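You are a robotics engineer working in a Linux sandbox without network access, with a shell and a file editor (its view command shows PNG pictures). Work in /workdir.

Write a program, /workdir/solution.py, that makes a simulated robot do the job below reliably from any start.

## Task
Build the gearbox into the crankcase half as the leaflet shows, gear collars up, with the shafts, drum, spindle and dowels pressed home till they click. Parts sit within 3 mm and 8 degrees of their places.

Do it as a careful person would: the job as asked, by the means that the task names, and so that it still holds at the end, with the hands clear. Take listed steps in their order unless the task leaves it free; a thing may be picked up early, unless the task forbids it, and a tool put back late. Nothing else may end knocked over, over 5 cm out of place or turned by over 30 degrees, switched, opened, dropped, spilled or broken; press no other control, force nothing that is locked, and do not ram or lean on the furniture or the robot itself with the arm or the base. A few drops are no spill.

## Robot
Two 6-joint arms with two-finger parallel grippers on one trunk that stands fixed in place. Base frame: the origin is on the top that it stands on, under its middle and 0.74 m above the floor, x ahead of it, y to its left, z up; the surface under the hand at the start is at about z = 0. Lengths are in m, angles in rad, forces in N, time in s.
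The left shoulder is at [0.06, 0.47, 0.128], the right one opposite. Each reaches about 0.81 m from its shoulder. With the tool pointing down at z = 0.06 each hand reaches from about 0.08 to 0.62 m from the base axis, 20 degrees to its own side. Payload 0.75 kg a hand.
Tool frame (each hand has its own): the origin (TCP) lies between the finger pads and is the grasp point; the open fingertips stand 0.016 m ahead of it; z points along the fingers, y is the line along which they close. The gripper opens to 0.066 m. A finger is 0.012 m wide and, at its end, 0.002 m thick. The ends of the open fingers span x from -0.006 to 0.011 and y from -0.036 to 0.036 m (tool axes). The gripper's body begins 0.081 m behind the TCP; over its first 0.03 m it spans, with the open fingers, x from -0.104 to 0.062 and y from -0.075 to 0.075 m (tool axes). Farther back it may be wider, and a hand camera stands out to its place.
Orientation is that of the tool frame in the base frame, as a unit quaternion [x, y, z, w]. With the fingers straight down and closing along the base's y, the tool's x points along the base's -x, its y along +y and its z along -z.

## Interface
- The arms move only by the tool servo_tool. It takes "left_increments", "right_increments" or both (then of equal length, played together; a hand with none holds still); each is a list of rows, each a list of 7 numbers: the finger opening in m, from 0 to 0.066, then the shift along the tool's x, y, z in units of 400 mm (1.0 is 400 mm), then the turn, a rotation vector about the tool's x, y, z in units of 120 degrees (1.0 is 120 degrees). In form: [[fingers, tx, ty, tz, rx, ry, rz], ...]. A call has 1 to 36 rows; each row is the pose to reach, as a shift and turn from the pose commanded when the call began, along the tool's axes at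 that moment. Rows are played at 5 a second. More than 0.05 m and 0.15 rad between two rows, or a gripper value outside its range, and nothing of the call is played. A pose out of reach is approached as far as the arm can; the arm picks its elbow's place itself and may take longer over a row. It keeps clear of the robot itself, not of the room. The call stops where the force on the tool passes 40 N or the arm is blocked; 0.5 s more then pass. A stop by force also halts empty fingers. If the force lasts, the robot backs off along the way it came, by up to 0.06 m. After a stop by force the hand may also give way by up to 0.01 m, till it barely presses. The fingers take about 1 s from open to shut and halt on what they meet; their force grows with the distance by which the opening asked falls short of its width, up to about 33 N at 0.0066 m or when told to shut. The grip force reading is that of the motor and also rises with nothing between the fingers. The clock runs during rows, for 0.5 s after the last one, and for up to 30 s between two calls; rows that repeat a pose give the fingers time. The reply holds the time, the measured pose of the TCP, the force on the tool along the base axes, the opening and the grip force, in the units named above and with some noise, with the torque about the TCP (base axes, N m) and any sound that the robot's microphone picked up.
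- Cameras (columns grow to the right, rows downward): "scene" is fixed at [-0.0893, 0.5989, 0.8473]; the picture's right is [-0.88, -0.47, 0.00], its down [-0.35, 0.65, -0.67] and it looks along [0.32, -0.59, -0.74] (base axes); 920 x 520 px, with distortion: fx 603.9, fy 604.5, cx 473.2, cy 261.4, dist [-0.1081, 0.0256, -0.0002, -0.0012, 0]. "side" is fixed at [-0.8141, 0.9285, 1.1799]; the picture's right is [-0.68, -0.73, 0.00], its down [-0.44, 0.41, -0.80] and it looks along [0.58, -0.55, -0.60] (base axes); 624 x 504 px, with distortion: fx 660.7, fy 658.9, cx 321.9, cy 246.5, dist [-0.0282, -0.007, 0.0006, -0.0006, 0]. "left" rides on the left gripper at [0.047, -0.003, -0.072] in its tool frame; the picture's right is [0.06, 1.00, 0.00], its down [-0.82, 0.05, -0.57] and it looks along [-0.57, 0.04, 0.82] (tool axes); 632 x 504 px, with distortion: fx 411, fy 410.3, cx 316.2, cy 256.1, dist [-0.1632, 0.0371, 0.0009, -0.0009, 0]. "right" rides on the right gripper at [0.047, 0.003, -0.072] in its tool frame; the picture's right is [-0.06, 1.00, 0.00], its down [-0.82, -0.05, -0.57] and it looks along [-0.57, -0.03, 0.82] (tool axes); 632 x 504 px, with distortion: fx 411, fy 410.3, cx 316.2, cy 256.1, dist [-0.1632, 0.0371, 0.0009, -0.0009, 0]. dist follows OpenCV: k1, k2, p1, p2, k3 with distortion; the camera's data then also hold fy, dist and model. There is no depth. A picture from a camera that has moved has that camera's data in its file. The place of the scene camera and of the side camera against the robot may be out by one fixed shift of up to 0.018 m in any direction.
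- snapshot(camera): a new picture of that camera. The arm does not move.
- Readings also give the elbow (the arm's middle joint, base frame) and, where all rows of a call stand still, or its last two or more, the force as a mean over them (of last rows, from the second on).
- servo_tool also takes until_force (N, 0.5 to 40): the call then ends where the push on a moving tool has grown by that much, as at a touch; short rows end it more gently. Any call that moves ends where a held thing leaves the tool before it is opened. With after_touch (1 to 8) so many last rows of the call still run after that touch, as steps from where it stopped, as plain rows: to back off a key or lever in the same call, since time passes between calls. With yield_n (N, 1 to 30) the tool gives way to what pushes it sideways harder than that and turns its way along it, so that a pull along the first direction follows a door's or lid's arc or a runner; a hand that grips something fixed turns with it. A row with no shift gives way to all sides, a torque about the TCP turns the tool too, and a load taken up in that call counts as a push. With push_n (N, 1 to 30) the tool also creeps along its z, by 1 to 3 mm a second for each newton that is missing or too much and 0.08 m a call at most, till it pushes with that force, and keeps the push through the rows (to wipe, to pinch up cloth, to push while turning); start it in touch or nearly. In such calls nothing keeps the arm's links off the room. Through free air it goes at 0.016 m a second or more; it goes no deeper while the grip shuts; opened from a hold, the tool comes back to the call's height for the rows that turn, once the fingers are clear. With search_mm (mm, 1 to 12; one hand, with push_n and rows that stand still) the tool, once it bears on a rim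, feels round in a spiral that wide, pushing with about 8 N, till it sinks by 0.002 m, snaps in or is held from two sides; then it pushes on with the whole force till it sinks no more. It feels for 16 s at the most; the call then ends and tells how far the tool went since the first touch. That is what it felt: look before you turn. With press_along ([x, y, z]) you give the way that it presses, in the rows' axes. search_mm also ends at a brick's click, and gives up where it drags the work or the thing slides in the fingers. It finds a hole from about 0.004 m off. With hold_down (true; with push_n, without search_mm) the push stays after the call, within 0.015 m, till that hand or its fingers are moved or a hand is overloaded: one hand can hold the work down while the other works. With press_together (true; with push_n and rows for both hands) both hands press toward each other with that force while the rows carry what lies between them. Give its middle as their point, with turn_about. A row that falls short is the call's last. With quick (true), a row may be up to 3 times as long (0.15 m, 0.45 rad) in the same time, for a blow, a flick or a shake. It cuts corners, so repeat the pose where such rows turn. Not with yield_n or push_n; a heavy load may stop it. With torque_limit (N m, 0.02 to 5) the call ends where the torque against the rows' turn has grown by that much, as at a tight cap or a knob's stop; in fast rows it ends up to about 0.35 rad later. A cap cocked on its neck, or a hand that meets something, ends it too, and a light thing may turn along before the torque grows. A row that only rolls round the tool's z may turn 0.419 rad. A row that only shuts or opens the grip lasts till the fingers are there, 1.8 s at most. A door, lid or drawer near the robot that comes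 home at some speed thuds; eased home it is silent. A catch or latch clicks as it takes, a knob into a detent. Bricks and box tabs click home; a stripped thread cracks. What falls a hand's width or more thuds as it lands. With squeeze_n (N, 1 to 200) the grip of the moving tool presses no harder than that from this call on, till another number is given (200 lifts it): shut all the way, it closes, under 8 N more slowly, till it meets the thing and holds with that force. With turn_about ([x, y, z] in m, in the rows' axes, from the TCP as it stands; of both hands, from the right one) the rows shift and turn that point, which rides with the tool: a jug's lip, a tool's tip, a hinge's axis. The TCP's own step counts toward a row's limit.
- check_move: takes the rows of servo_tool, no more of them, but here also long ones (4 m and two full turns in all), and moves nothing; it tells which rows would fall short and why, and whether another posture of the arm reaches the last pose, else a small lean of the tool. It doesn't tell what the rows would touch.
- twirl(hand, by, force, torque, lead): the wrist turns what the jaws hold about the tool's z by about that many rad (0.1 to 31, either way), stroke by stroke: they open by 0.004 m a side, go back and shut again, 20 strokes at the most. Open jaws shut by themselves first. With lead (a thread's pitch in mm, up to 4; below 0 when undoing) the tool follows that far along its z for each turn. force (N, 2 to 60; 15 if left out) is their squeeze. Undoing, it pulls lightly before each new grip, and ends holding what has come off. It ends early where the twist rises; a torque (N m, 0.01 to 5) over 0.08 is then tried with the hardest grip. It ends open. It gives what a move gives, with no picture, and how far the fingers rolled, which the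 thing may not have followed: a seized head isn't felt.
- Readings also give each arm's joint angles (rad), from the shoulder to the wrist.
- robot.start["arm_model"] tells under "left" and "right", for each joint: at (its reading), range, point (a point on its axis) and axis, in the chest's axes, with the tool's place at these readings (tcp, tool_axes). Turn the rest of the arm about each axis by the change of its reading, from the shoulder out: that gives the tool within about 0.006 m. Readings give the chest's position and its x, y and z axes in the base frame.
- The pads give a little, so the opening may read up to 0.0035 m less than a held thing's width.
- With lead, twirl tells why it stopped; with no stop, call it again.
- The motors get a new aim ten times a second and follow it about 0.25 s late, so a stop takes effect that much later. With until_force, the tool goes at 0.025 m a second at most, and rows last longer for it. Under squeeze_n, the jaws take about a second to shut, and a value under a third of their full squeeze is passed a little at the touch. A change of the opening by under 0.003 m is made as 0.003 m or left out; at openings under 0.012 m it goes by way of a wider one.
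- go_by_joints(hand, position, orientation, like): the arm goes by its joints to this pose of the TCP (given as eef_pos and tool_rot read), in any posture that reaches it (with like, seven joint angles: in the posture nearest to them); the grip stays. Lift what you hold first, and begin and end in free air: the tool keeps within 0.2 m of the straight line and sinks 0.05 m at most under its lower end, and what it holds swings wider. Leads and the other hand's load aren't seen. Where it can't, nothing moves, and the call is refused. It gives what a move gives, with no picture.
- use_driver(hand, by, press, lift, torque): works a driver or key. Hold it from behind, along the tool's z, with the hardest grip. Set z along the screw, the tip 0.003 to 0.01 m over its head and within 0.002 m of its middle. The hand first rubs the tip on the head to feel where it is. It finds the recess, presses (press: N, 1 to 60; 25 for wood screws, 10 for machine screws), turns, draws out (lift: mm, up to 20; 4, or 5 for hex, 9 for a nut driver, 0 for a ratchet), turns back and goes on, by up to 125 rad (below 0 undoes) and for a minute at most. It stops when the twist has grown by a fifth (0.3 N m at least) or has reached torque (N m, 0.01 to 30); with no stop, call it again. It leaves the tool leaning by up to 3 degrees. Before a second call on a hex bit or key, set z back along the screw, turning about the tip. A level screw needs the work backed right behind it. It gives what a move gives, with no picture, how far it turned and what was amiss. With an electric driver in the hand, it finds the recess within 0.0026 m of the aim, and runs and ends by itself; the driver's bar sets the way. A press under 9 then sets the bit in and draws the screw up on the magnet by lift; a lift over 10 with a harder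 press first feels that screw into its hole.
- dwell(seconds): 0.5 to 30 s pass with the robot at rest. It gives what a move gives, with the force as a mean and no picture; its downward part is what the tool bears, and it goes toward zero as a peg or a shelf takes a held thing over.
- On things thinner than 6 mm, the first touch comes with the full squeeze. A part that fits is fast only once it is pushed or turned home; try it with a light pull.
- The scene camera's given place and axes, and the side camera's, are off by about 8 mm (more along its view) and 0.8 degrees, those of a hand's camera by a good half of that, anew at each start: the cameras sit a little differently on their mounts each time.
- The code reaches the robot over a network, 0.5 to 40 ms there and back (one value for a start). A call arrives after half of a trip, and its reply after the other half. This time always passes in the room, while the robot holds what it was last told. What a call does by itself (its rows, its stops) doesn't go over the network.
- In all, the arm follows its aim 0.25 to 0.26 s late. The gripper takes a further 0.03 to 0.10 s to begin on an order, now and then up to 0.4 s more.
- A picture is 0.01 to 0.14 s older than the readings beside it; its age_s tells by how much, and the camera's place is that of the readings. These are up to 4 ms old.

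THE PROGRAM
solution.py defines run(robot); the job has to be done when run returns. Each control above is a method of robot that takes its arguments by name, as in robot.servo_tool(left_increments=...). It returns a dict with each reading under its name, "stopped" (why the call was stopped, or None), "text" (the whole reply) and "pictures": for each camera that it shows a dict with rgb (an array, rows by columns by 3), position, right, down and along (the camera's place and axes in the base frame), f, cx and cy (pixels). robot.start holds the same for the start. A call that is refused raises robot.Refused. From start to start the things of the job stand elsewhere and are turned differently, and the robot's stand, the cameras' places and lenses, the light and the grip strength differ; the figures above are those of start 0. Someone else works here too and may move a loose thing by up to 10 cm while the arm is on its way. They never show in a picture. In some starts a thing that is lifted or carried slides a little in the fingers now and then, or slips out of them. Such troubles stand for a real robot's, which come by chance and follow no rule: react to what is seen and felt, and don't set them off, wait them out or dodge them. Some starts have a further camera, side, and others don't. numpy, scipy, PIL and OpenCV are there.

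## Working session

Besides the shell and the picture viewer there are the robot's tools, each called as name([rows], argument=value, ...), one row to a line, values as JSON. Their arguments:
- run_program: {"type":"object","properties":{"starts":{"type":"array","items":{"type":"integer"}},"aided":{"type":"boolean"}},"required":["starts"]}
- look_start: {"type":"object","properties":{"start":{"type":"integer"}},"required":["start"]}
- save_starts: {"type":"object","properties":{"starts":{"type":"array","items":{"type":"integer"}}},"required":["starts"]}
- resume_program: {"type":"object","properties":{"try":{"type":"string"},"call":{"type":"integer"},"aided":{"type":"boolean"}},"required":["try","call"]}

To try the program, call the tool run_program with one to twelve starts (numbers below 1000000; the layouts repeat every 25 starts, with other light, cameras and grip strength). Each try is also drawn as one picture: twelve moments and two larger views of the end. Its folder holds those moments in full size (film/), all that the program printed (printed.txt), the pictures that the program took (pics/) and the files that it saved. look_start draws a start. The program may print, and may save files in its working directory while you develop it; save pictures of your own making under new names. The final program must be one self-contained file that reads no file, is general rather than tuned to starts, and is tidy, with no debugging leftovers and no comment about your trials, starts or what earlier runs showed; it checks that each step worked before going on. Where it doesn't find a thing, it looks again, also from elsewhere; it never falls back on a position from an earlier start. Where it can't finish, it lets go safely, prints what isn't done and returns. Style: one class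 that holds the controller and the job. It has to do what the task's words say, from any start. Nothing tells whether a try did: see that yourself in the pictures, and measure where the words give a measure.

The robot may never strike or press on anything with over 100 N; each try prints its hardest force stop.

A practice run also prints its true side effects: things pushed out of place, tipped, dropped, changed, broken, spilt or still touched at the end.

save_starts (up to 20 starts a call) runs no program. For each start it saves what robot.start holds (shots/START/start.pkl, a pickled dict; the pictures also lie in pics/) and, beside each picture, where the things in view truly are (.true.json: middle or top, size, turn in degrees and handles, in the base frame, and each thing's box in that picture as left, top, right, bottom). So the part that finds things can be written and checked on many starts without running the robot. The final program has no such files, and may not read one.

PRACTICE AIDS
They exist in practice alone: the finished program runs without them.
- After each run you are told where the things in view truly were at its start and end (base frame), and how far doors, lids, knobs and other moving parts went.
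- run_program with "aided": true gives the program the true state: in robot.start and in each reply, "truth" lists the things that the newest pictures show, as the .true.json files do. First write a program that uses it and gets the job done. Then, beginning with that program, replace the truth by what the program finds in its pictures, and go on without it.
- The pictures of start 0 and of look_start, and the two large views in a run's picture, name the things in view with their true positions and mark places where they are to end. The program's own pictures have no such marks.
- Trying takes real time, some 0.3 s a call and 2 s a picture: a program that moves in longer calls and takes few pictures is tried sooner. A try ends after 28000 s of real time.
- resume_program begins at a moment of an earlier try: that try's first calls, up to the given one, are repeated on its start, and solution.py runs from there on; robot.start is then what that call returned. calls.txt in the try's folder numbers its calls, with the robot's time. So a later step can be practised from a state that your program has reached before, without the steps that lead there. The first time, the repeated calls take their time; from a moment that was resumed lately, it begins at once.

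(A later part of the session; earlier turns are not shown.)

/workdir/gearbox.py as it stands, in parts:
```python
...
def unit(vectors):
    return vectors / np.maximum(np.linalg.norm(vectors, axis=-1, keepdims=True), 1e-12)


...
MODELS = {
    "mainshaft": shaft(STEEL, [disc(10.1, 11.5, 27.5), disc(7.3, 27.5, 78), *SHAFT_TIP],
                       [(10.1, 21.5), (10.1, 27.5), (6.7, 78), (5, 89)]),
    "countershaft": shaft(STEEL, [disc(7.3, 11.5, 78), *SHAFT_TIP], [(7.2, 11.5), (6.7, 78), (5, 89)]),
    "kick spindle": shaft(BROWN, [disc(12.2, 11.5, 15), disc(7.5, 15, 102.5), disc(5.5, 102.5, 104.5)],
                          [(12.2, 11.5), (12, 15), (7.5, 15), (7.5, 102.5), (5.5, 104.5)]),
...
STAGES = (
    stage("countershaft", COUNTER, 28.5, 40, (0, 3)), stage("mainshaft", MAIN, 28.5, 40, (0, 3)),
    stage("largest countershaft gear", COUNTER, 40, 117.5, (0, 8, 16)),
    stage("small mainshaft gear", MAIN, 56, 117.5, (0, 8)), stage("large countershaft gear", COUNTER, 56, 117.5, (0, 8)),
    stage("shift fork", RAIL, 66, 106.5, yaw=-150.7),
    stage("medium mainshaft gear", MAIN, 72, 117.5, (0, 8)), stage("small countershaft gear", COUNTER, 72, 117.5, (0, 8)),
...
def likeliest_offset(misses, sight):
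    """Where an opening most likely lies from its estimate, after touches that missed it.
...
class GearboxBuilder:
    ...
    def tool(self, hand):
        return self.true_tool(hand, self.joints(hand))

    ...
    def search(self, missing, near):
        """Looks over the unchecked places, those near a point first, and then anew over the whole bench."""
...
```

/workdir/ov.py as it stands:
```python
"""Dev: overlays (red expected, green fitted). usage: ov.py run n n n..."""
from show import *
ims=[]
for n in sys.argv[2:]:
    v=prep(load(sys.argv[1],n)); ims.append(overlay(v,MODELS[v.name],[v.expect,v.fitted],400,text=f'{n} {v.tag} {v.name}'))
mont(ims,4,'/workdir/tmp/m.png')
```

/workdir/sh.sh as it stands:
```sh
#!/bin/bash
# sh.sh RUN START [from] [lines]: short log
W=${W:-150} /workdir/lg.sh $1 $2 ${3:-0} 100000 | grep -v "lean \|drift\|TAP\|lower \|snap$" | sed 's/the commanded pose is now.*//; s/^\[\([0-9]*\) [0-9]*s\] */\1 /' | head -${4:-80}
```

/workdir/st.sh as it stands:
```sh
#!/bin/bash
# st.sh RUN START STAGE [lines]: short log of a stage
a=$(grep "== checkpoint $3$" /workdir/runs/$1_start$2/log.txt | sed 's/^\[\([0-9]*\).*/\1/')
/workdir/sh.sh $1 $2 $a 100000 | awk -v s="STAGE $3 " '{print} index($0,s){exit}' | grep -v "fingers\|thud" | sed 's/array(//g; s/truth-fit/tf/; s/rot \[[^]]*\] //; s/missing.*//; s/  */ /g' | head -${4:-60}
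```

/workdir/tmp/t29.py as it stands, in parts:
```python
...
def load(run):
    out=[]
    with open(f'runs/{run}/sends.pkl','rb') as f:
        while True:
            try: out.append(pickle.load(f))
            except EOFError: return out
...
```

run_program(starts=[201,203,206,210,213,218])

```text
start 201: the program ran to its end; ended at 1968 s after 1045 calls; force stops 0; side effects: none; picture: runs/057_start201/film.png
truly, at the start (base frame, m): largest countershaft gear middle [0.289, -0.195, 0.008], turned -159.0 degrees; large countershaft gear middle [0.288, -0.274, 0.008], turned -180.0 degrees; small countershaft gear middle [0.216, -0.373, 0.008], turned -179.0 degrees; smallest countershaft gear middle [0.132, -0.124, 0.007], turned -30.0 degrees; small mainshaft gear middle [0.188, 0.139, 0.008], turned -82.0 degrees; medium mainshaft gear middle [0.094, 0.166, 0.008], turned 177.0 degrees; large mainshaft gear middle [0.527, -0.025, 0.007], turned -93.0 degrees; kick pinion middle [0.225, 0.257, 0.005], turned 15.0 degrees; shift fork middle [0.19, 0.058, 0.008], turned 11.0 degrees; shift fork middle [0.369, 0.254, 0.008], turned 111.0 degrees; thrust washer middle [0.456, -0.271, 0.025], turned -98.0 degrees; thrust washer middle [0.448, -0.327, 0.025], turned -98.0 degrees; oil strainer middle [0.401, -0.328, 0.033], turned -98.0 degrees; mainshaft middle [0.448, 0.371, 0.051], turned -89.0 degrees; countershaft middle [0.448, 0.321, 0.051], turned -89.0 degrees; shift drum middle [0.624, 0.348, 0.015], turned 101.0 degrees
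truly, at the end (base frame, m): largest countershaft gear middle [0.375, -0.04, 0.048], turned 0.0 degrees; large countershaft gear middle [0.375, -0.04, 0.064], turned -8.0 degrees; small countershaft gear middle [0.375, -0.04, 0.08], turned 83.0 degrees; smallest countershaft gear middle [0.375, -0.04, 0.095], turned -110.0 degrees; small mainshaft gear middle [0.375, 0.0, 0.064], turned -6.0 degrees; medium mainshaft gear middle [0.375, 0.0, 0.08], turned -92.0 degrees; large mainshaft gear middle [0.375, 0.0, 0.095], turned -63.0 degrees; kick pinion middle [0.352, -0.077, 0.05], turned -68.0 degrees; shift fork middle [0.394, -0.011, 0.09], turned 151.0 degrees; shift fork middle [0.394, -0.03, 0.074], turned -150.0 degrees; thrust washer middle [0.375, 0.0, 0.102], turned -8.0 degrees; thrust washer middle [0.375, -0.04, 0.102], turned -9.0 degrees; oil strainer middle [0.332, 0.022, 0.044], turned 91.0 degrees; mainshaft middle [0.375, 0.0, 0.073], turned 126.0 degrees; countershaft middle [0.375, -0.04, 0.073], turned 152.0 degrees; shift drum middle [0.438, -0.02, 0.068], turned 66.0 degrees
The gearbox is built.

start 203: the program ran to its end; ended at 2037 s after 1069 calls; force stops 0; side effects: none; picture: runs/057_start203/film.png
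truly, at the start (base frame, m): largest countershaft gear middle [0.168, -0.218, 0.008], turned 89.0 degrees; large countershaft gear middle [0.612, -0.259, 0.008], turned -4.0 degrees; small countershaft gear middle [0.199, -0.353, 0.008], turned 31.0 degrees; smallest countershaft gear middle [0.359, -0.424, 0.007], turned 67.0 degrees; small mainshaft gear middle [0.602, 0.341, 0.008], turned -12.0 degrees; medium mainshaft gear middle [0.251, 0.0, 0.008], turned 156.0 degrees; large mainshaft gear middle [0.145, 0.223, 0.007], turned -76.0 degrees; kick pinion middle [0.514, 0.103, 0.005], turned 34.0 degrees; shift fork middle [0.234, 0.3, 0.008], turned -140.0 degrees; shift fork middle [0.137, 0.023, 0.008], turned 93.0 degrees; thrust washer middle [0.423, -0.24, 0.025], turned -101.0 degrees; thrust washer middle [0.413, -0.295, 0.025], turned -101.0 degrees; oil strainer middle [0.366, -0.294, 0.033], turned -101.0 degrees; mainshaft middle [0.497, 0.346, 0.051], turned -91.0 degrees; countershaft middle [0.497, 0.296, 0.051], turned -91.0 degrees; shift drum middle [0.377, 0.238, 0.015], turned -48.0 degrees
truly, at the end (base frame, m): largest countershaft gear middle [0.375, -0.04, 0.048], turned -50.0 degrees; large countershaft gear middle [0.375, -0.04, 0.064], turned 37.0 degrees; small countershaft gear middle [0.375, -0.04, 0.08], turned -118.0 degrees; smallest countershaft gear middle [0.375, -0.04, 0.095], turned -94.0 degrees; small mainshaft gear middle [0.375, 0.0, 0.064], turned -80.0 degrees; medium mainshaft gear middle [0.375, 0.0, 0.08], turned 167.0 degrees; large mainshaft gear middle [0.375, 0.0, 0.095], turned 72.0 degrees; kick pinion middle [0.352, -0.078, 0.05], turned 79.0 degrees; shift fork middle [0.394, -0.01, 0.09], turned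 150.0 degrees; shift fork middle [0.394, -0.029, 0.074], turned -151.0 degrees; thrust washer middle [0.375, -0.04, 0.102], turned -30.0 degrees; thrust washer middle [0.375, 0.0, 0.102], turned 159.0 degrees; oil strainer middle [0.332, 0.022, 0.044], turned 90.0 degrees; mainshaft middle [0.375, 0.0, 0.073], turned 145.0 degrees; countershaft middle [0.375, -0.04, 0.073], turned 152.0 degrees; shift drum middle [0.438, -0.02, 0.068], turned 75.0 degrees
The gearbox is built.

start 206: the program ran to its end; ended at 1784 s after 938 calls; force stops 0; side effects: none; picture: runs/057_start206/film.png
truly, at the start (base frame, m): largest countershaft gear middle [0.219, -0.204, 0.008], turned 96.0 degrees; large countershaft gear middle [0.105, -0.031, 0.008], turned 88.0 degrees; small countershaft gear middle [0.315, -0.359, 0.008], turned 63.0 degrees; smallest countershaft gear middle [0.568, -0.325, 0.007], turned 1.0 degrees; small mainshaft gear middle [0.219, 0.176, 0.008], turned -156.0 degrees; medium mainshaft gear middle [0.305, 0.198, 0.008], turned -120.0 degrees; large mainshaft gear middle [0.27, 0.315, 0.007], turned -94.0 degrees; kick pinion middle [0.194, 0.253, 0.005], turned 144.0 degrees; shift fork middle [0.163, 0.043, 0.008], turned -90.0 degrees; shift fork middle [0.084, 0.071, 0.008], turned -20.0 degrees; thrust washer middle [0.448, -0.202, 0.025], turned -90.0 degrees; thrust washer middle [0.448, -0.258, 0.025], turned -90.0 degrees; oil strainer middle [0.402, -0.266, 0.033], turned -90.0 degrees; mainshaft middle [0.43, 0.356, 0.051], turned -89.0 degrees; countershaft middle [0.431, 0.306, 0.051], turned -89.0 degrees; shift drum middle [0.421, 0.095, 0.023], turned 141.0 degrees
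truly, at the end (base frame, m): largest countershaft gear middle [0.325, -0.04, 0.048], turned -30.0 degrees; large countershaft gear middle [0.325, -0.04, 0.064], turned 16.0 degrees; small countershaft gear middle [0.325, -0.04, 0.08], turned -105.0 degrees; smallest countershaft gear middle [0.325, -0.04, 0.095], turned 81.0 degrees; small mainshaft gear middle [0.325, 0.0, 0.064], turned -38.0 degrees; medium mainshaft gear middle [0.325, 0.0, 0.08], turned -38.0 degrees; large mainshaft gear middle [0.325, 0.0, 0.095], turned 85.0 degrees; kick pinion middle [0.301, -0.078, 0.05], turned -128.0 degrees; shift fork middle [0.344, -0.011, 0.09], turned 151.0 degrees; shift fork middle [0.344, -0.029, 0.074], turned -152.0 degrees; thrust washer middle [0.325, 0.0, 0.102], turned -50.0 degrees; thrust washer middle [0.325, -0.04, 0.102], turned 1.0 degrees; oil strainer middle [0.282, 0.022, 0.044], turned -90.0 degrees; mainshaft middle [0.325, 0.0, 0.073], turned 97.0 degrees; countershaft middle [0.325, -0.04, 0.073], turned 139.0 degrees; shift drum middle [0.388, -0.02, 0.068], turned 93.0 degrees
The gearbox is built.

start 210: the program ran to its end; ended at 1798 s after 990 calls; force stops 0; side effects: none; picture: runs/057_start210/film.png
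truly, at the start (base frame, m): largest countershaft gear middle [0.364, -0.177, 0.008], turned 79.0 degrees; large countershaft gear middle [0.149, -0.071, 0.008], turned -116.0 degrees; small countershaft gear middle [0.22, -0.266, 0.008], turned 157.0 degrees; smallest countershaft gear middle [0.227, 0.053, 0.007], turned -28.0 degrees; small mainshaft gear middle [0.598, 0.296, 0.008], turned 10.0 degrees; medium mainshaft gear middle [0.535, 0.109, 0.008], turned -11.0 degrees; large mainshaft gear middle [0.261, -0.171, 0.007], turned -56.0 degrees; kick pinion middle [0.207, 0.411, 0.005], turned 139.0 degrees; shift fork middle [0.273, 0.163, 0.008], turned 45.0 degrees; shift fork middle [0.106, 0.088, 0.008], turned -132.0 degrees; thrust washer middle [0.528, -0.245, 0.025], turned -93.0 degrees; thrust washer middle [0.526, -0.301, 0.025], turned -93.0 degrees; oil strainer middle [0.479, -0.306, 0.033], turned -93.0 degrees; mainshaft middle [0.506, 0.359, 0.051], turned -97.0 degrees; countershaft middle [0.499, 0.31, 0.051], turned -97.0 degrees; shift drum middle [0.229, 0.272, 0.015], turned -18.0 degrees
truly, at the end (base frame, m): largest countershaft gear middle [0.375, -0.04, 0.048], turned 58.0 degrees; large countershaft gear middle [0.375, -0.04, 0.064], turned 168.0 degrees; small countershaft gear middle [0.375, -0.04, 0.08], turned -34.0 degrees; smallest countershaft gear middle [0.375, -0.04, 0.095], turned -69.0 degrees; small mainshaft gear middle [0.375, 0.0, 0.064], turned -49.0 degrees; medium mainshaft gear middle [0.375, 0.0, 0.08], turned -51.0 degrees; large mainshaft gear middle [0.375, 0.0, 0.095], turned -136.0 degrees; kick pinion middle [0.352, -0.078, 0.05], turned 57.0 degrees; shift fork middle [0.394, -0.011, 0.09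], turned 151.0 degrees; shift fork middle [0.394, -0.03, 0.074], turned -151.0 degrees; thrust washer middle [0.375, -0.04, 0.102], turned -60.0 degrees; thrust washer middle [0.375, 0.0, 0.102], turned -20.0 degrees; oil strainer middle [0.332, 0.022, 0.044], turned -90.0 degrees; mainshaft middle [0.375, 0.0, 0.073], turned 150.0 degrees; countershaft middle [0.375, -0.04, 0.073], turned 161.0 degrees; shift drum middle [0.438, -0.02, 0.068], turned 58.0 degrees
The gearbox is built.

start 213: the program ran to its end; ended at 2403 s after 1361 calls; force stops 0; side effects: none; picture: runs/057_start213/film.png
truly, at the start (base frame, m): largest countershaft gear middle [0.185, -0.235, 0.008], turned 178.0 degrees; large countershaft gear middle [0.576, -0.459, 0.008], turned 39.0 degrees; small countershaft gear middle [0.306, -0.288, 0.008], turned 8.0 degrees; smallest countershaft gear middle [0.238, -0.162, 0.007], turned -180.0 degrees; small mainshaft gear middle [0.174, 0.038, 0.008], turned 168.0 degrees; medium mainshaft gear middle [0.382, 0.216, 0.008], turned 48.0 degrees; large mainshaft gear middle [0.315, 0.12, 0.007], turned -160.0 degrees; kick pinion middle [0.406, 0.106, 0.005], turned 107.0 degrees; shift fork middle [0.286, 0.239, 0.008], turned 172.0 degrees; shift fork middle [0.165, 0.162, 0.008], turned 104.0 degrees; thrust washer middle [0.502, -0.304, 0.025], turned -96.0 degrees; thrust washer middle [0.496, -0.36, 0.025], turned -96.0 degrees; oil strainer middle [0.45, -0.363, 0.033], turned -96.0 degrees; mainshaft middle [0.489, 0.273, 0.051], turned -85.0 degrees; countershaft middle [0.493, 0.223, 0.051], turned -85.0 degrees; shift drum middle [0.506, -0.058, 0.019], turned -42.0 degrees
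truly, at the end (base frame, m): largest countershaft gear middle [0.375, -0.14, 0.048], turned 5.0 degrees; large countershaft gear middle [0.375, -0.14, 0.064], turned 144.0 degrees; small countershaft gear middle [0.375, -0.14, 0.08], turned 155.0 degrees; smallest countershaft gear middle [0.375, -0.14, 0.095], turned 80.0 degrees; small mainshaft gear middle [0.375, -0.1, 0.064], turned -20.0 degrees; medium mainshaft gear middle [0.375, -0.1, 0.08], turned -55.0 degrees; large mainshaft gear middle [0.375, -0.1, 0.095], turned -121.0 degrees; kick pinion middle [0.352, -0.178, 0.05], turned 114.0 degrees; shift fork middle [0.394, -0.13, 0.074], turned -151.0 degrees; shift fork middle [0.394, -0.11, 0.09], turned 150.0 degrees; thrust washer middle [0.375, -0.14, 0.102], turned 0.0 degrees; thrust washer middle [0.375, -0.1, 0.102], turned 10.0 degrees; oil strainer middle [0.332, -0.078, 0.044], turned -90.0 degrees; mainshaft middle [0.375, -0.1, 0.073], turned 171.0 degrees; countershaft middle [0.375, -0.14, 0.073], turned -168.0 degrees; shift drum middle [0.438, -0.12, 0.068], turned -128.0 degrees
The gearbox is built.

start 218: the program ran to its end; ended at 2036 s after 1089 calls; force stops 0; side effects: none; picture: runs/057_start218/film.png
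truly, at the start (base frame, m): largest countershaft gear middle [0.514, -0.055, 0.008], turned 8.0 degrees; large countershaft gear middle [0.323, -0.191, 0.008], turned -9.0 degrees; small countershaft gear middle [0.099, -0.153, 0.008], turned 165.0 degrees; smallest countershaft gear middle [0.324, -0.296, 0.007], turned 170.0 degrees; small mainshaft gear middle [0.241, -0.063, 0.008], turned 58.0 degrees; medium mainshaft gear middle [0.328, 0.332, 0.008], turned -123.0 degrees; large mainshaft gear middle [0.201, 0.183, 0.007], turned -106.0 degrees; kick pinion middle [0.37, 0.174, 0.005], turned 81.0 degrees; shift fork middle [0.086, 0.245, 0.008], turned 81.0 degrees; shift fork middle [0.189, 0.01, 0.008], turned 88.0 degrees; thrust washer middle [0.48, -0.218, 0.025], turned -95.0 degrees; thrust washer middle [0.475, -0.274, 0.025], turned -95.0 degrees; oil strainer middle [0.429, -0.278, 0.033], turned -95.0 degrees; mainshaft middle [0.457, 0.368, 0.051], turned -85.0 degrees; countershaft middle [0.462, 0.318, 0.051], turned -85.0 degrees; shift drum middle [0.68, 0.284, 0.015], turned -161.0 degrees
truly, at the end (base frame, m): largest countershaft gear middle [0.375, -0.04, 0.048], turned 76.0 degrees; large countershaft gear middle [0.375, -0.04, 0.064], turned -107.0 degrees; small countershaft gear middle [0.375, -0.04, 0.08], turned 76.0 degrees; smallest countershaft gear middle [0.375, -0.04, 0.095], turned -16.0 degrees; small mainshaft gear middle [0.375, 0.0, 0.064], turned 98.0 degrees; medium mainshaft gear middle [0.375, 0.0, 0.08], turned 56.0 degrees; large mainshaft gear middle [0.375, 0.0, 0.095], turned 17.0 degrees; kick pinion middle [0.352, -0.078, 0.05], turned -5.0 degrees; shift fork middle [0.394, -0.029, 0.074], turned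 -151.0 degrees; shift fork middle [0.394, -0.01, 0.09], turned 150.0 degrees; thrust washer middle [0.375, 0.0, 0.102], turned -32.0 degrees; thrust washer middle [0.375, -0.04, 0.102], turned -11.0 degrees; oil strainer middle [0.332, 0.022, 0.044], turned -90.0 degrees; mainshaft middle [0.375, 0.0, 0.073], turned 127.0 degrees; countershaft middle [0.375, -0.04, 0.073], turned 154.0 degrees; shift drum middle [0.438, -0.02, 0.068], turned 29.0 degrees
The gearbox is built.
```

```bash
cd /workdir && python taps.py 057 | cut -c1-220; for s in 201 203 206 210 213 218; do echo "== $s snaps $(grep -ac snap runs/057_start$s/log.txt)"; grep -a -E "SLIPPED|FORGET|NOT SEEN|MISSING|pop|thud|stopped" runs/057_start$s/log.txt | cut -c1-170 | head -20; done
```

```text
057_start201 CS2. MS1. g1. g1. g1. FK1 FK1. g1. g0!SF g1. FK1. g1. g0!SF g1. W1. W1. SP1. DR1. PI1 PI1. ST2. DO2p. DO1 DO2pp DO1 DO1p. L0 [1043 1569s
057_start203 CS1. MS1. g1. g1. g1. FK1. g1. g1. FK1. g1. g1. W1. W1. SP1. DR1. PI1 PI1. ST1. DO1 DO1pp DO1 DO2p. DO1ppp DO1 DO2p. L0 [1067 1547s
057_start206 CS1. MS1. g1. g1. g1. FK1 FK1. g1. g1. FK1. g1. g1. W1. W1. SP1. DR1 DR1. PI1. ST1. DO1p. DO1pp DO1 DO1p. L0 [936 1414s
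057_start210 CS1. MS1. g1. g1. g1. FK1. g1. g1. FK1. g1. g1. W1. W1. SP1. DR1. PI1 PI1. ST1. DO1pp DO1 DO2p. DO1 DO2p. L0 [988 1367s
057_start213 CS1. MS1. g1. g1. g1. FK1 FK1. g1. g1. FK1. g1. g1. W1. W1. SP2. DR0F DR1 DR1. PI1. ST1. DO3p. DO13 DO13 DO8p. L0 [1359 1900s
057_start218 L3 CS1. MS1. g1. g1. g1. FK1. g1. g1. FK1. g1. g1. W1. W1. SP1. DR1. PI1 PI1. ST1. DO1pppp DO1 DO2p. DO2ppp DO1 DO2p. L0 [1087 1588s
== 201 snaps 6
[400 478s]    <servo_tool> stopped in row 7 (right hand): the held thing left the tool; the commanded pose is now the measured one | stopped in row 7 (right hand): the he
[400 478s] SLIPPED small countershaft gear width 0.0 at [ 222.9 -371.1   44.9]
[401 479s] FORGET small countershaft gear
[526 649s]    <servo_tool> stopped in row 8 (right hand): the held thing left the tool; the commanded pose is now the measured one | stopped in row 8 (right hand): the he
[526 649s] SLIPPED smallest countershaft gear width 0.0 at [ 143.6 -123.9   42. ]
[527 650s] FORGET smallest countershaft gear
== 203 snaps 6
== 206 snaps 6
[719 1062s]    seat moved [ 0.  -0.   0.1] rot [ 3.4 -3.2 -0.4] tilt 4.6 found 0.08  drop 16.0 -> NOT SEEN
== 210 snaps 6
== 213 snaps 6
[656 967s] FORGET shift drum
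== 218 snaps 6
```

View /workdir/runs/057_start213/film.png

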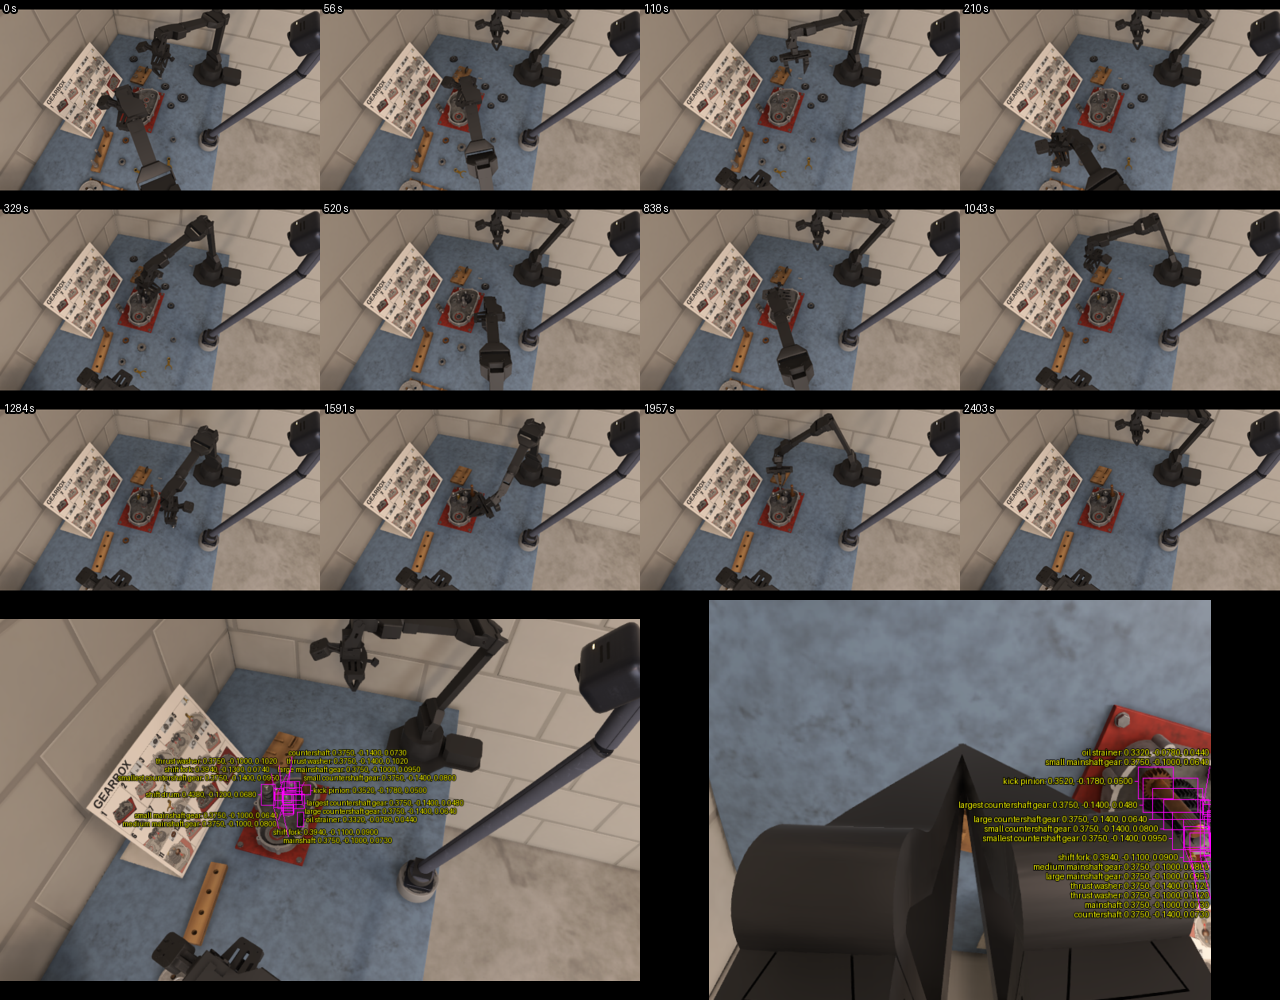

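```bash
cd /workdir && ./st.sh 057 213 18 400 | grep -v "lean" | cut -c1-150 | head -90
```

```text
885 STAGE 17 case dowel done
885 plan case dowel [ 194. -505.1 4.9] axis [-1. 0.2 0. ] cost 19.2 right (-14, -35) risk 0 to [ 430.8 -193.3 45. ] 17s
887 rest moved [ 0.4 1.7 -0.1] tilt 90.0 found 0.55 
889 rest moved [-0.3 0.1 0.3] tilt 90.0 found 0.40 
897 held moved [-0.3 0.3 -1.1] tilt 80.4 found 0.36 w 8.4
899 held moved [ 2.1 -5.9 1.1] tilt 13.5 found 0.33 w 8.4
901 held moved [ 0.3 -0.7 -0.2] tilt 2.9 found 0.53 w 8.4
903 held moved [ 0.5 -1.4 1.2] tilt 1.5 found 0.56 w 8.4
914 held moved [-0.4 1.2 -1. ] tilt 0.3 found 0.51 w 8.4
925 held moved [-0.2 0.5 0.1] tilt 0.7 found 0.53 w 8.4
936 held moved [ 0.2 -0.5 -0.2] tilt 0.2 found 0.49 w 8.4
947 held moved [ 0.5 -1.4 1.3] tilt 1.2 found 0.59 w 8.4
959 held moved [-0.4 1.3 -1.3] tilt 0.2 found 0.51 w 8.4
971 held moved [-0. 0.2 0.2] tilt 0.5 found 0.52 w 8.4
982 held moved [ 0.4 -1.4 0.3] tilt 6.8 found 0.39 w 8.4
984 held moved [-0.1 0.1 -0.6] tilt 0.6 found 0.53 w 8.4
996 held moved [-0.3 1.1 0.4] tilt 2.1 found 0.54 w 8.4
1007 held moved [ 0.3 -1. 0.1] tilt 1.3 found 0.52 w 8.4
1018 held moved [-0.2 0.4 -0.1] tilt 0.5 found 0.53 w 8.4
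1029 held moved [0. 0.6 0. ] tilt 1.6 found 0.48 w 8.5
1040 held moved [ 0.5 0.2 -0.5] tilt 89.3 found 0.29 w 8.4
1052 plan case dowel [ 193.9 -503.9 5.1] axis [ 1. -0.2 -0. ] cost 19.6 right (-11, -40) risk 0 to [ 430.8 -193.3 45. ] 13s
1054 rest moved [ 0.8 -1.5 -0.1] tilt 90.0 found 0.38 
1056 rest moved [ 0.1 -0.2 0.4] tilt 90.0 found 0.38 
1066 held moved [ 0.3 -0. 0.6] tilt 91.5 found 0.41 w 8.5
1068 held moved [ 0.2 -0.6 -0. ] tilt 0.5 found 0.48 w 8.5
1070 held moved [ 1.8 -4.9 1. ] tilt 13.6 found 0.34 w 8.5
1072 held moved [ 0.2 -0.5 -0.3] tilt 0.9 found 0.50 w 8.5
1084 held moved [ 0. -0.1 0. ] tilt 0.3 found 0.48 w 8.5
1095 held moved [-0. 0.1 0. ] tilt 0.5 found 0.51 w 8.5
1110 held moved [ 0.2 -0.6 -0. ] tilt 1.9 found 0.56 w 8.5
1124 held moved [ 0.1 -0.5 -0.1] tilt 0.4 found 0.56 w 8.5
1136 held moved [-0.2 0.8 0.1] tilt 2.4 found 0.50 w 8.5
1147 held moved [-0.1 0.1 0.1] tilt 0.7 found 0.48 w 8.5
1160 held moved [ 0.1 -0.1 0. ] tilt 0.1 found 0.49 w 8.5
1172 held moved [-0.2 0.6 0.2] tilt 1.2 found 0.52 w 8.5
1183 held moved [ 0.1 -0.4 -0.1] tilt 0.3 found 0.51 w 8.5
1194 held moved [-0.1 0.1 0. ] tilt 0.1 found 0.51 w 8.5
1206 held moved [-0. 0.2 0. ] tilt 0.3 found 0.53 w 8.5
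1217 held moved [ 0.8 0.2 -6.1] tilt 75.4 found 0.31 w 8.5
1231 plan case dowel [ 194.8 -505.8 5.5] axis [ 1. -0.2 -0. ] cost 18.4 right (-12, -40) risk 0 to [ 430.8 -193.3 45. ] 15s
1233 rest moved [ 1.1 -0.8 -0.1] tilt 90.0 found 0.44 
1235 rest moved [-0.1 -0.1 0.4] tilt 90.0 found 0.42 
1243 held moved [0. 0.1 0.6] tilt 90.9 found 0.40 w 8.5
1245 held moved [ 0.4 -0.1 -0. ] tilt 0.3 found 0.34 w 8.5
1247 held moved [ 0.4 -2.1 0.7] tilt 1.9 found 0.45 w 8.5
1258 held moved [ 0.1 -0.4 0.1] tilt 0.4 found 0.58 w 8.5
1271 held moved [-0. 0.2 0. ] tilt 0.6 found 0.59 w 8.5
1284 held moved [-0.1 -0.1 0. ] tilt 0.7 found 0.57 w 8.5
1296 held moved [-0.1 -0. 0. ] tilt 0.1 found 0.54 w 8.5
1307 held moved [-0.1 0.1 0. ] tilt 0.1 found 0.56 w 8.5
1321 held moved [0.2 0.1 0.1] tilt 0.1 found 0.57 w 8.5
1334 held moved [-0.2 -0.3 0. ] tilt 0.3 found 0.54 w 8.5
1345 seat moved [-0.1 0. 0.2] tilt 1.4 found 0.32 drop 4.0 -> up 1.7
1359 STAGE 18 case dowel done
```

```bash
cd /workdir && ./st.sh 057 213 14 60 | grep -v "lean" | cut -c1-170 | head -30
```

```text
645 STAGE 13 kick spindle done
645 plan shift drum [508.8 -57. 18.2] axis [-0.8 0.6 0.1] cost 11.7 right (53, 25) risk 0 to [218.1 15.7 15. ] 105s
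647 rest moved [-0.4 -2.5 1.1] tilt 82.0 found 0.56 
649 rest moved [ 1.2 0.9 -1.8] tilt 80.4 found 0.59 
656 FORGET shift drum
659 look_down 504.0 -58.0 250 right 
661 look_down 414.0 -52.0 250 right 
661 plan shift drum [557.9 -7.5 14.9] axis [-0.7 0.7 0. ] cost 10.4 right (44, 41) risk 0 to [197. -20.1 15. ] 43s
663 rest moved [-2.3 -1.2 0.1] tilt 90.0 found 0.55 
665 rest moved [ 0.3 0.1 -0.1] tilt 90.0 found 0.58 
677 held moved [ 1.2 1.1 -0.2] tilt 90.0 found 0.68 w 55.4
679 held moved [0.3 0. 0.1] tilt 90.2 found 0.75 w 55.4
690 plan shift drum [200. -60. 15.] axis [ 0.1 -1. 0. ] cost 6.7 right (94, 35) risk 0 to [ 441.9 -119.3 28.5] 16s
692 rest moved [ 1. 0.2 -1.4] tilt 90.0 found 0.65 
694 rest moved [ 0.5 -0. -0.1] tilt 90.0 found 0.69 
705 held moved [0.3 0.5 0.7] tilt 89.7 found 0.75 w 28.8
708 held moved [-0.3 -0.2 -0.2] tilt 0.5 found 0.27 w 28.8
710 held moved [-0. 0.2 -0.1] tilt 0.3 found 0.65 w 28.8
723 STAGE 14 shift drum done
```

```bash
cd /workdir && awk -F'[][ ]' '$2>=897 && $2<=1032' runs/057_start213/log.txt | grep -a -E "TAP|drift|lean [0-9]+ .*" | awk '/TAP/{print; n=0; next} /drift/{print; next} {n++; if(n==3) print}' | cut -c1-150; awk -F'[][ ]' '$2>=1245 && $2<=1360' runs/057_start213/log.txt | grep -a -E "TAP|drift|lean [0-9]+ .*" | awk '/TAP/{print; n=0; next} /drift/{print; next} {n++; if(n==3) print}' | cut -c1-150; python ov.py 057_start213 903 914 1258 1334
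```

```text
[903 1357s]    drift [ 0.4 -0.8  0. ] 0.36
[907 1360s]    TAP 1 to [0.5 0.3 0.8] q2 1.67
[910 1363s]      lean 8 [0.5 0.4 0.7] F [ 1. -1. 14.]
[914 1370s]    drift [ 0.3 -0.7 -0.2] 0.36
[918 1374s]    TAP 1 to [ 0.8 -0.2 -0.5] q2 1.67
[921 1377s]      lean 8 [ 0.7 -0.3 -0.7] F [-0. -0. 14.]
[925 1382s]    drift [ 0.3 -0.7 -0.4] 0.35
[929 1386s]    TAP 1 to [-0.9  0.6 -0. ] q2 1.69
[932 1389s]      lean 8 [-0.9  0.7 -0.2] F [-1. -1. 15.]
[936 1395s]    drift [ 0.3 -0.6 -0.2] 0.36
[940 1398s]    TAP 1 to [-1.2  0.3 -0.5] q2 1.67
[943 1402s]      lean 8 [-1.3  0.2 -0.5] F [ 2.  0. 13.]
[947 1409s]    drift [ 0.4 -0.6 -0.2] 0.37
[952 1414s]    TAP 1 to [0.5 0.2 0.8] q2 1.67
[955 1418s]      lean 8 [0.5 0.  0.8] F [-5. -1. 13.]
[959 1426s]    drift [ 0.5 -0.6 -0. ] 0.36
[964 1430s]    TAP 1 to [ 0.8  0.3 -0.6] q2 1.68
[967 1433s]      lean 8 [ 0.6  0.2 -0.9] F [-3. -0. 13.]
[971 1439s]    drift [ 0.3 -0.4 -0.3] 0.36
[975 1442s]    TAP 1 to [ 0.9 -0.1 -0.4] q2 1.68
[978 1445s]      lean 8 [ 1.1  0.1 -0.6] F [-0. -0. 14.]
[984 1454s]    drift [ 0.6 -0.8 -0.1] 0.38
[989 1459s]    TAP 1 to [ 0.  -0.3 -0.9] q2 1.67
[992 1461s]      lean 8 [ 0.2 -0.5 -1.6] F [-0. -1. 14.]
[996 1467s]    drift [ 0.5 -0.4 -0.5] 0.37
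[1000 1471s]    TAP 1 to [ 0.3 -0.  -0.2] q2 1.67
[1003 1473s]      lean 8 [ 0.2 -0.6 -1. ] F [ 2.  0. 11.]
[1007 1478s]    drift [ 0.7 -1.2 -0.3] 0.38
[1011 1483s]    TAP 2 to [ 0.3  0.  -0.4] q2 1.68
[1014 1486s]      lean 8 [ 0.3  0.2 -0.5] F [ 2. -1. 14.]
[1018 1491s]    drift [ 0.5 -0.4 -0.2] 0.38
[1022 1495s]    TAP 1 to [-0.2 -0.2 -0.2] q2 1.69
[1025 1498s]      lean 8 [-1.1 -0.3 -1. ] F [ 3.  1. 13.]
[1029 1504s]    drift [ 0.4 -0.2 -0.4] 0.36
[1247 1777s]    drift [ 0.6 -0.5  0.2] 0.36
[1251 1781s]    TAP 1 to [-0.3  0.4  0.5] q2 1.80
[1254 1784s]      lean 8 [-0.4  0.3  0.5] F [-1.  0. 12.]
[1258 1789s]    drift [ 0.9 -0.8 -0.1] 0.38
[1264 1795s]    TAP 3 to [1.2 1.  1.3] q2 1.80
[1267 1797s]      lean 8 [1.1 1.1 1.2] F [ 3.  0. 13.]
[1271 1803s]    drift [ 0.5 -0.8  0. ] 0.38
[1277 1808s]    TAP 3 to [1.  1.4 1. ] q2 1.79
[1280 1812s]      lean 8 [0.9 1.3 0.9] F [-1. -1. 15.]
[1284 1817s]    drift [ 0.5 -0.7  0.2] 0.36
[1289 1821s]    TAP 2 to [1.3 1.2 1. ] q2 1.79
[1292 1825s]      lean 8 [1.4 1.4 0.8] F [-2. -2. 15.]
[1296 1830s]    drift [ 0.4 -0.8  0.1] 0.38
[1300 1834s]    TAP 2 to [0.8 1.1 1. ] q2 1.80
[1303 1837s]      lean 8 [0.9 1.2 0.8] F [ 4. -1. 16.]
[1307 1842s]    drift [ 0.4 -0.8  0. ] 0.38
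[1314 1849s]    TAP 3 to [0.9 1.3 1.1] q2 1.78
[1317 1853s]      lean 8 [0.8 1.3 1. ] F [-2. -2. 14.]
[1321 1858s]    drift [ 0.6 -0.5  0.1] 0.38
[1327 1864s]    TAP 1 to [0.8 0.4 1. ] q2 1.78
[1330 1868s]      lean 8 [0.6 0.6 0.9] F [ 5.  0. 14.]
[1334 1873s]    drift [ 0.8 -0.8  0.2] 0.36
[1339 1877s]    TAP 1 to [ 1.9 -0.6  0.5] q2 1.78
[1345 1884s]    drift [ 0.8 -1.2 -0.1] 0.35
[1349 1892s]    drift [-0.3  0.3  0.4] 0.39
[1353 1895s]    TAP 1 to [ 0.6 -0.   0.3] q2 1.46
[1356 1898s]      lean 13 [ 0.4 -0.4 -1.8] F [-1. -0. 16.]
```

View /workdir/tmp/m.png

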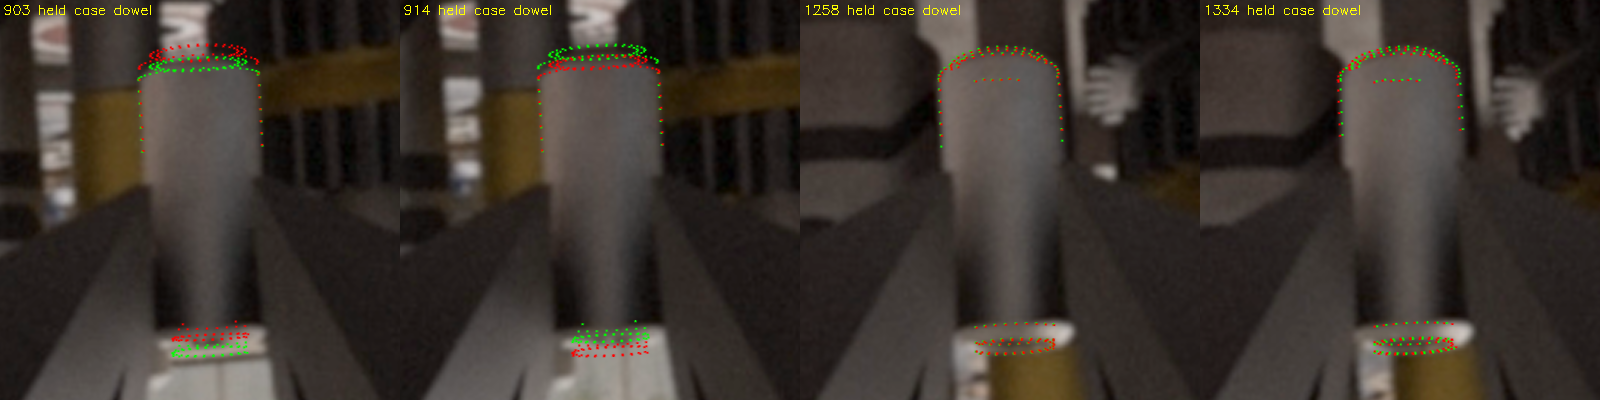

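```bash
cd /workdir && cat > tmp/t44.py <<'EOF'
import re,sys,pickle,glob,numpy as np
from gearbox import *
np.set_printoptions(precision=1,suppress=True)
run,a,b=sys.argv[1],int(sys.argv[2]),int(sys.argv[3]); K=int(sys.argv[4])
k,n,st=pickle.load(open(f'runs/{run}/ck{K:02d}.pkl','rb')); case=st['case']; seat=case@STAGES[K].seat
misses=[]
for l in open(f'runs/{run}/log.txt',errors='ignore'):
    m=re.match(r'\[(\d+)',l)
    if not m or not a<=int(m.group(1))<=b: continue
    n=int(m.group(1))
    if 'plan' in l: misses=[]; print('--')
    if 'drift' in l:
        try: v=pickle.load(open(f'runs/{run}/v/{n:03d}.pkl','rb'))
        except: continue
        sight=unit(seat[:3,3]+Z*10-v.camera[:3,3]); off=likeliest_offset(misses,sight)
    if 'TAP' in l:
        e=np.array(re.search(r'to \[([^]]*)\]',l).group(1).split(),float); misses.append(off+e); print(n,'aim',off[:2],'landed',(off+e),'sight',sight, 'yaxis',v.tool[:2,1])
EOF
python -m tmp.t44 057_start213 885 1345 18
```

```text
--
907 aim [0. 0.] landed [0.5 0.3 0.8] sight [-0.3  0.9 -0.3] yaxis [-0.9 -0.3]
918 aim [ 0.  -0.5] landed [ 0.8 -0.7 -0.5] sight [-0.3  0.9 -0.3] yaxis [-0.9 -0.3]
929 aim [-0.5  0.5] landed [-1.4  1.1  0. ] sight [-0.3  0.9 -0.3] yaxis [-0.9 -0.3]
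940 aim [-0.2  0. ] landed [-1.4  0.3 -0.5] sight [-0.3  0.9 -0.3] yaxis [-0.9 -0.3]
952 aim [-0.2 -0.5] landed [ 0.2 -0.3  0.8] sight [-0.3  0.9 -0.3] yaxis [-0.9 -0.3]
964 aim [-0.2  1.2] landed [ 0.6  1.6 -0.6] sight [-0.3  0.9 -0.3] yaxis [-0.9 -0.3]
975 aim [ 0.  -1.5] landed [ 0.9 -1.6 -0.4] sight [-0.3  0.9 -0.3] yaxis [-0.9 -0.3]
989 aim [-0.2  0.8] landed [-0.2  0.5 -0.9] sight [-0.3  0.9 -0.2] yaxis [-0.9 -0.3]
1000 aim [-0.2 -1.2] landed [ 0.  -1.2 -0.2] sight [-0.3  0.9 -0.2] yaxis [-0.9 -0.3]
1011 aim [-0.5  1.8] landed [-0.2  1.8 -0.4] sight [-0.3  0.9 -0.2] yaxis [-0.9 -0.3]
1022 aim [-0.8 -0.8] landed [-0.9 -0.9 -0.2] sight [-0.3  0.9 -0.2] yaxis [-0.9 -0.3]
1033 aim [-1.   2.2] landed [-0.9  2.  -0.1] sight [-0.3  0.9 -0.2] yaxis [-0.9 -0.3]
1046 aim [-1.   2.2] landed [-0.7  1.6  0.8] sight [-0.3  0.9 -0.2] yaxis [-0.9 -0.3]
--
1077 aim [0. 0.] landed [ 0.3 -0.1 -0.6] sight [-0.3  0.9 -0.3] yaxis [-0.9 -0.3]
1088 aim [-0.2  0.8] landed [-1.1  1.1 -0.2] sight [-0.3  0.9 -0.2] yaxis [-0.9 -0.3]
1103 aim [ 0.2 -1. ] landed [ 0.  -0.3 -0.2] sight [-0.3  0.9 -0.2] yaxis [-0.9 -0.3]
1117 aim [ 0.5 -1.5] landed [ 1.2 -1.7 -0.5] sight [-0.3  0.9 -0.2] yaxis [-0.9 -0.3]
1129 aim [0. 1.] landed [1.6 1.3 0.1] sight [-0.3  0.9 -0.2] yaxis [-0.9 -0.3]
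1140 aim [0. 1.] landed [0.2 0.5 0.1] sight [-0.3  0.9 -0.2] yaxis [-0.9 -0.3]
1153 aim [ 0.  -1.2] landed [ 0.  -1.2  0.1] sight [-0.3  0.9 -0.2] yaxis [-0.9 -0.3]
1165 aim [-0.2  1.5] landed [-1.1  1.2 -0.4] sight [-0.3  0.9 -0.2] yaxis [-0.9 -0.3]
1176 aim [0.  1.8] landed [-0.6  1.6 -0.4] sight [-0.3  0.9 -0.2] yaxis [-0.9 -0.3]
1187 aim [-0.8 -0.5] landed [-1.1 -0.3  0.2] sight [-0.3  0.9 -0.2] yaxis [-0.9 -0.3]
1199 aim [ 0.2 -2. ] landed [ 0.8 -2.3  0. ] sight [-0.3  0.9 -0.3] yaxis [-0.9 -0.3]
1210 aim [ 1.  -0.5] landed [ 1.5 -1.  -0.4] sight [-0.3  0.9 -0.2] yaxis [-0.9 -0.3]
1226 aim [ 1.  -0.5] landed [ 3.  -0.7  0.7] sight [-0.3  0.9 -0.2] yaxis [-0.9 -0.3]
--
1251 aim [0. 0.] landed [-0.3  0.4  0.5] sight [-0.1  0.9 -0.5] yaxis [-1.  -0.2]
1264 aim [ 0.2 -0.8] landed [1.4 0.2 1.3] sight [-0.1  0.9 -0.5] yaxis [-1.  -0.2]
1277 aim [ 0.  -0.8] landed [1.  0.6 1. ] sight [-0.1  0.9 -0.5] yaxis [-1.  -0.2]
1289 aim [ 0.  -0.8] landed [1.3 0.4 1. ] sight [-0.1  0.9 -0.5] yaxis [-1.  -0.2]
1300 aim [ 0.  -0.8] landed [0.8 0.4 1. ] sight [-0.1  0.9 -0.5] yaxis [-1.  -0.2]
1314 aim [ 0. -1.] landed [0.9 0.3 1.1] sight [-0.1  0.9 -0.5] yaxis [-1.  -0.2]
1327 aim [ 0. -1.] landed [ 0.8 -0.6  1. ] sight [-0.1  0.9 -0.5] yaxis [-1.  -0.2]
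1339 aim [-0.2 -1. ] landed [ 1.6 -1.6  0.5] sight [-0.1  0.9 -0.5] yaxis [-1.  -0.2]
```

```bash
cd /workdir && cat > tmp/t45.py <<'EOF'
import re,sys,pickle,glob,os,numpy as np
from gearbox import *
np.set_printoptions(precision=1,suppress=True)
rows=[]
for d in sorted(glob.glob('runs/04[6-9]_start*')+glob.glob('runs/05[0-57-9]_start*')+glob.glob('runs/06*_start*')):
    if not os.path.exists(d+'/ck00.pkl'): continue
    try: k,n,st=pickle.load(open(d+'/ck00.pkl','rb'))
    except Exception as e: continue
    case=st['case']; K=None; misses=[]; inpress=False; cur=None
    def close(ok):
        global cur
        if cur and cur['t']: cur['ok']=ok; rows.append(cur)
        cur=None
    for l in open(d+'/log.txt',errors='ignore'):
        m=re.match(r'\[(\d+)',l)
        if not m: continue
        n=int(m.group(1))
        if '== checkpoint' in l: K=int(l.split()[-1])
        if 'plan' in l: close(False); misses=[]; cur=dict(d=d,K=K,t=[]); sight=None
        if cur is None: continue
        if 'drift' in l:
            try: v=pickle.load(open(f'{d}/v/{n:03d}.pkl','rb'))
            except: continue
            if v.tag!='held': continue
            seat=case@STAGES[K].seat
            sight=unit(seat[:3,3]*[1,1,0]+Z*STAGES[K].entry-v.camera[:3,3]); off=likeliest_offset(misses,sight); cur['sight']=sight; armed=True
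        if 'TAP' in l and sight is not None and armed:
            e=np.array(re.search(r'to \[([^]]*)\]',l).group(1).split(),float); misses.append(off+e); cur['t'].append(off+e); armed=False
        if ' lower ' in l and cur['t']: close(len(cur['t'])<12)
import collections
for kind in ('dowel','shaft','drum','fork','gear','washer','strainer'):
    R=[r for r in rows if MODELS[STAGES[r['K']].name].kind==kind]
    print(kind,len(R))
    for lo,hi in ((0,.35),(.35,.45),(.45,.55),(.55,.7),(.7,1.01)):
        S=[r for r in R if lo<=-r['sight'][2]<hi]
        if S:
            al=np.array([r['t'][-1][:2]@unit(r['sight'][:2]) for r in S if len(r['t'])>1 and r['ok']])
            print('  steep',lo,hi,len(S),'taps',sorted(collections.Counter(len(r['t']) for r in S).items()),'along',al)
EOF
python -m tmp.t45
```

```text
dowel 62
  steep 0 0.35 2 taps [(12, 2)] along []
  steep 0.45 0.55 3 taps [(1, 1), (6, 1), (8, 1)] along [-0.8 -1.9]
  steep 0.7 1.01 57 taps [(1, 37), (2, 14), (3, 4), (4, 1), (6, 1)] along [-0.1  1.4 -1.3 -0.9 -0.3  0.4 -0.8 -0.4  1.4  0.  -0.1 -0.8 -0.9  1.
  0.2 -0.2  1.5 -0.   0.1  0.2]
shaft 71
  steep 0.55 0.7 1 taps [(1, 1)] along []
  steep 0.7 1.01 70 taps [(1, 57), (2, 10), (6, 3)] along [-0.5  0.9  1.6  1.6  1.7  0.1  0.2 -0.2 -0.2 -0.1  0.9  0.6  1.3]
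drum 24
  steep 0.55 0.7 2 taps [(1, 2)] along []
  steep 0.7 1.01 22 taps [(1, 21), (2, 1)] along [0.]
fork 43
  steep 0.55 0.7 2 taps [(1, 2)] along []
  steep 0.7 1.01 41 taps [(1, 41)] along []
gear 179
  steep 0.35 0.45 1 taps [(1, 1)] along []
  steep 0.45 0.55 1 taps [(1, 1)] along []
  steep 0.55 0.7 6 taps [(1, 6)] along []
  steep 0.7 1.01 171 taps [(1, 171)] along []
washer 44
  steep 0.7 1.01 44 taps [(1, 40), (2, 4)] along [-0.1 -1.1 -0.3 -0.3]
strainer 19
  steep 0.7 1.01 19 taps [(1, 15), (2, 3), (12, 1)] along [-0.3  0.5  0.8]
```

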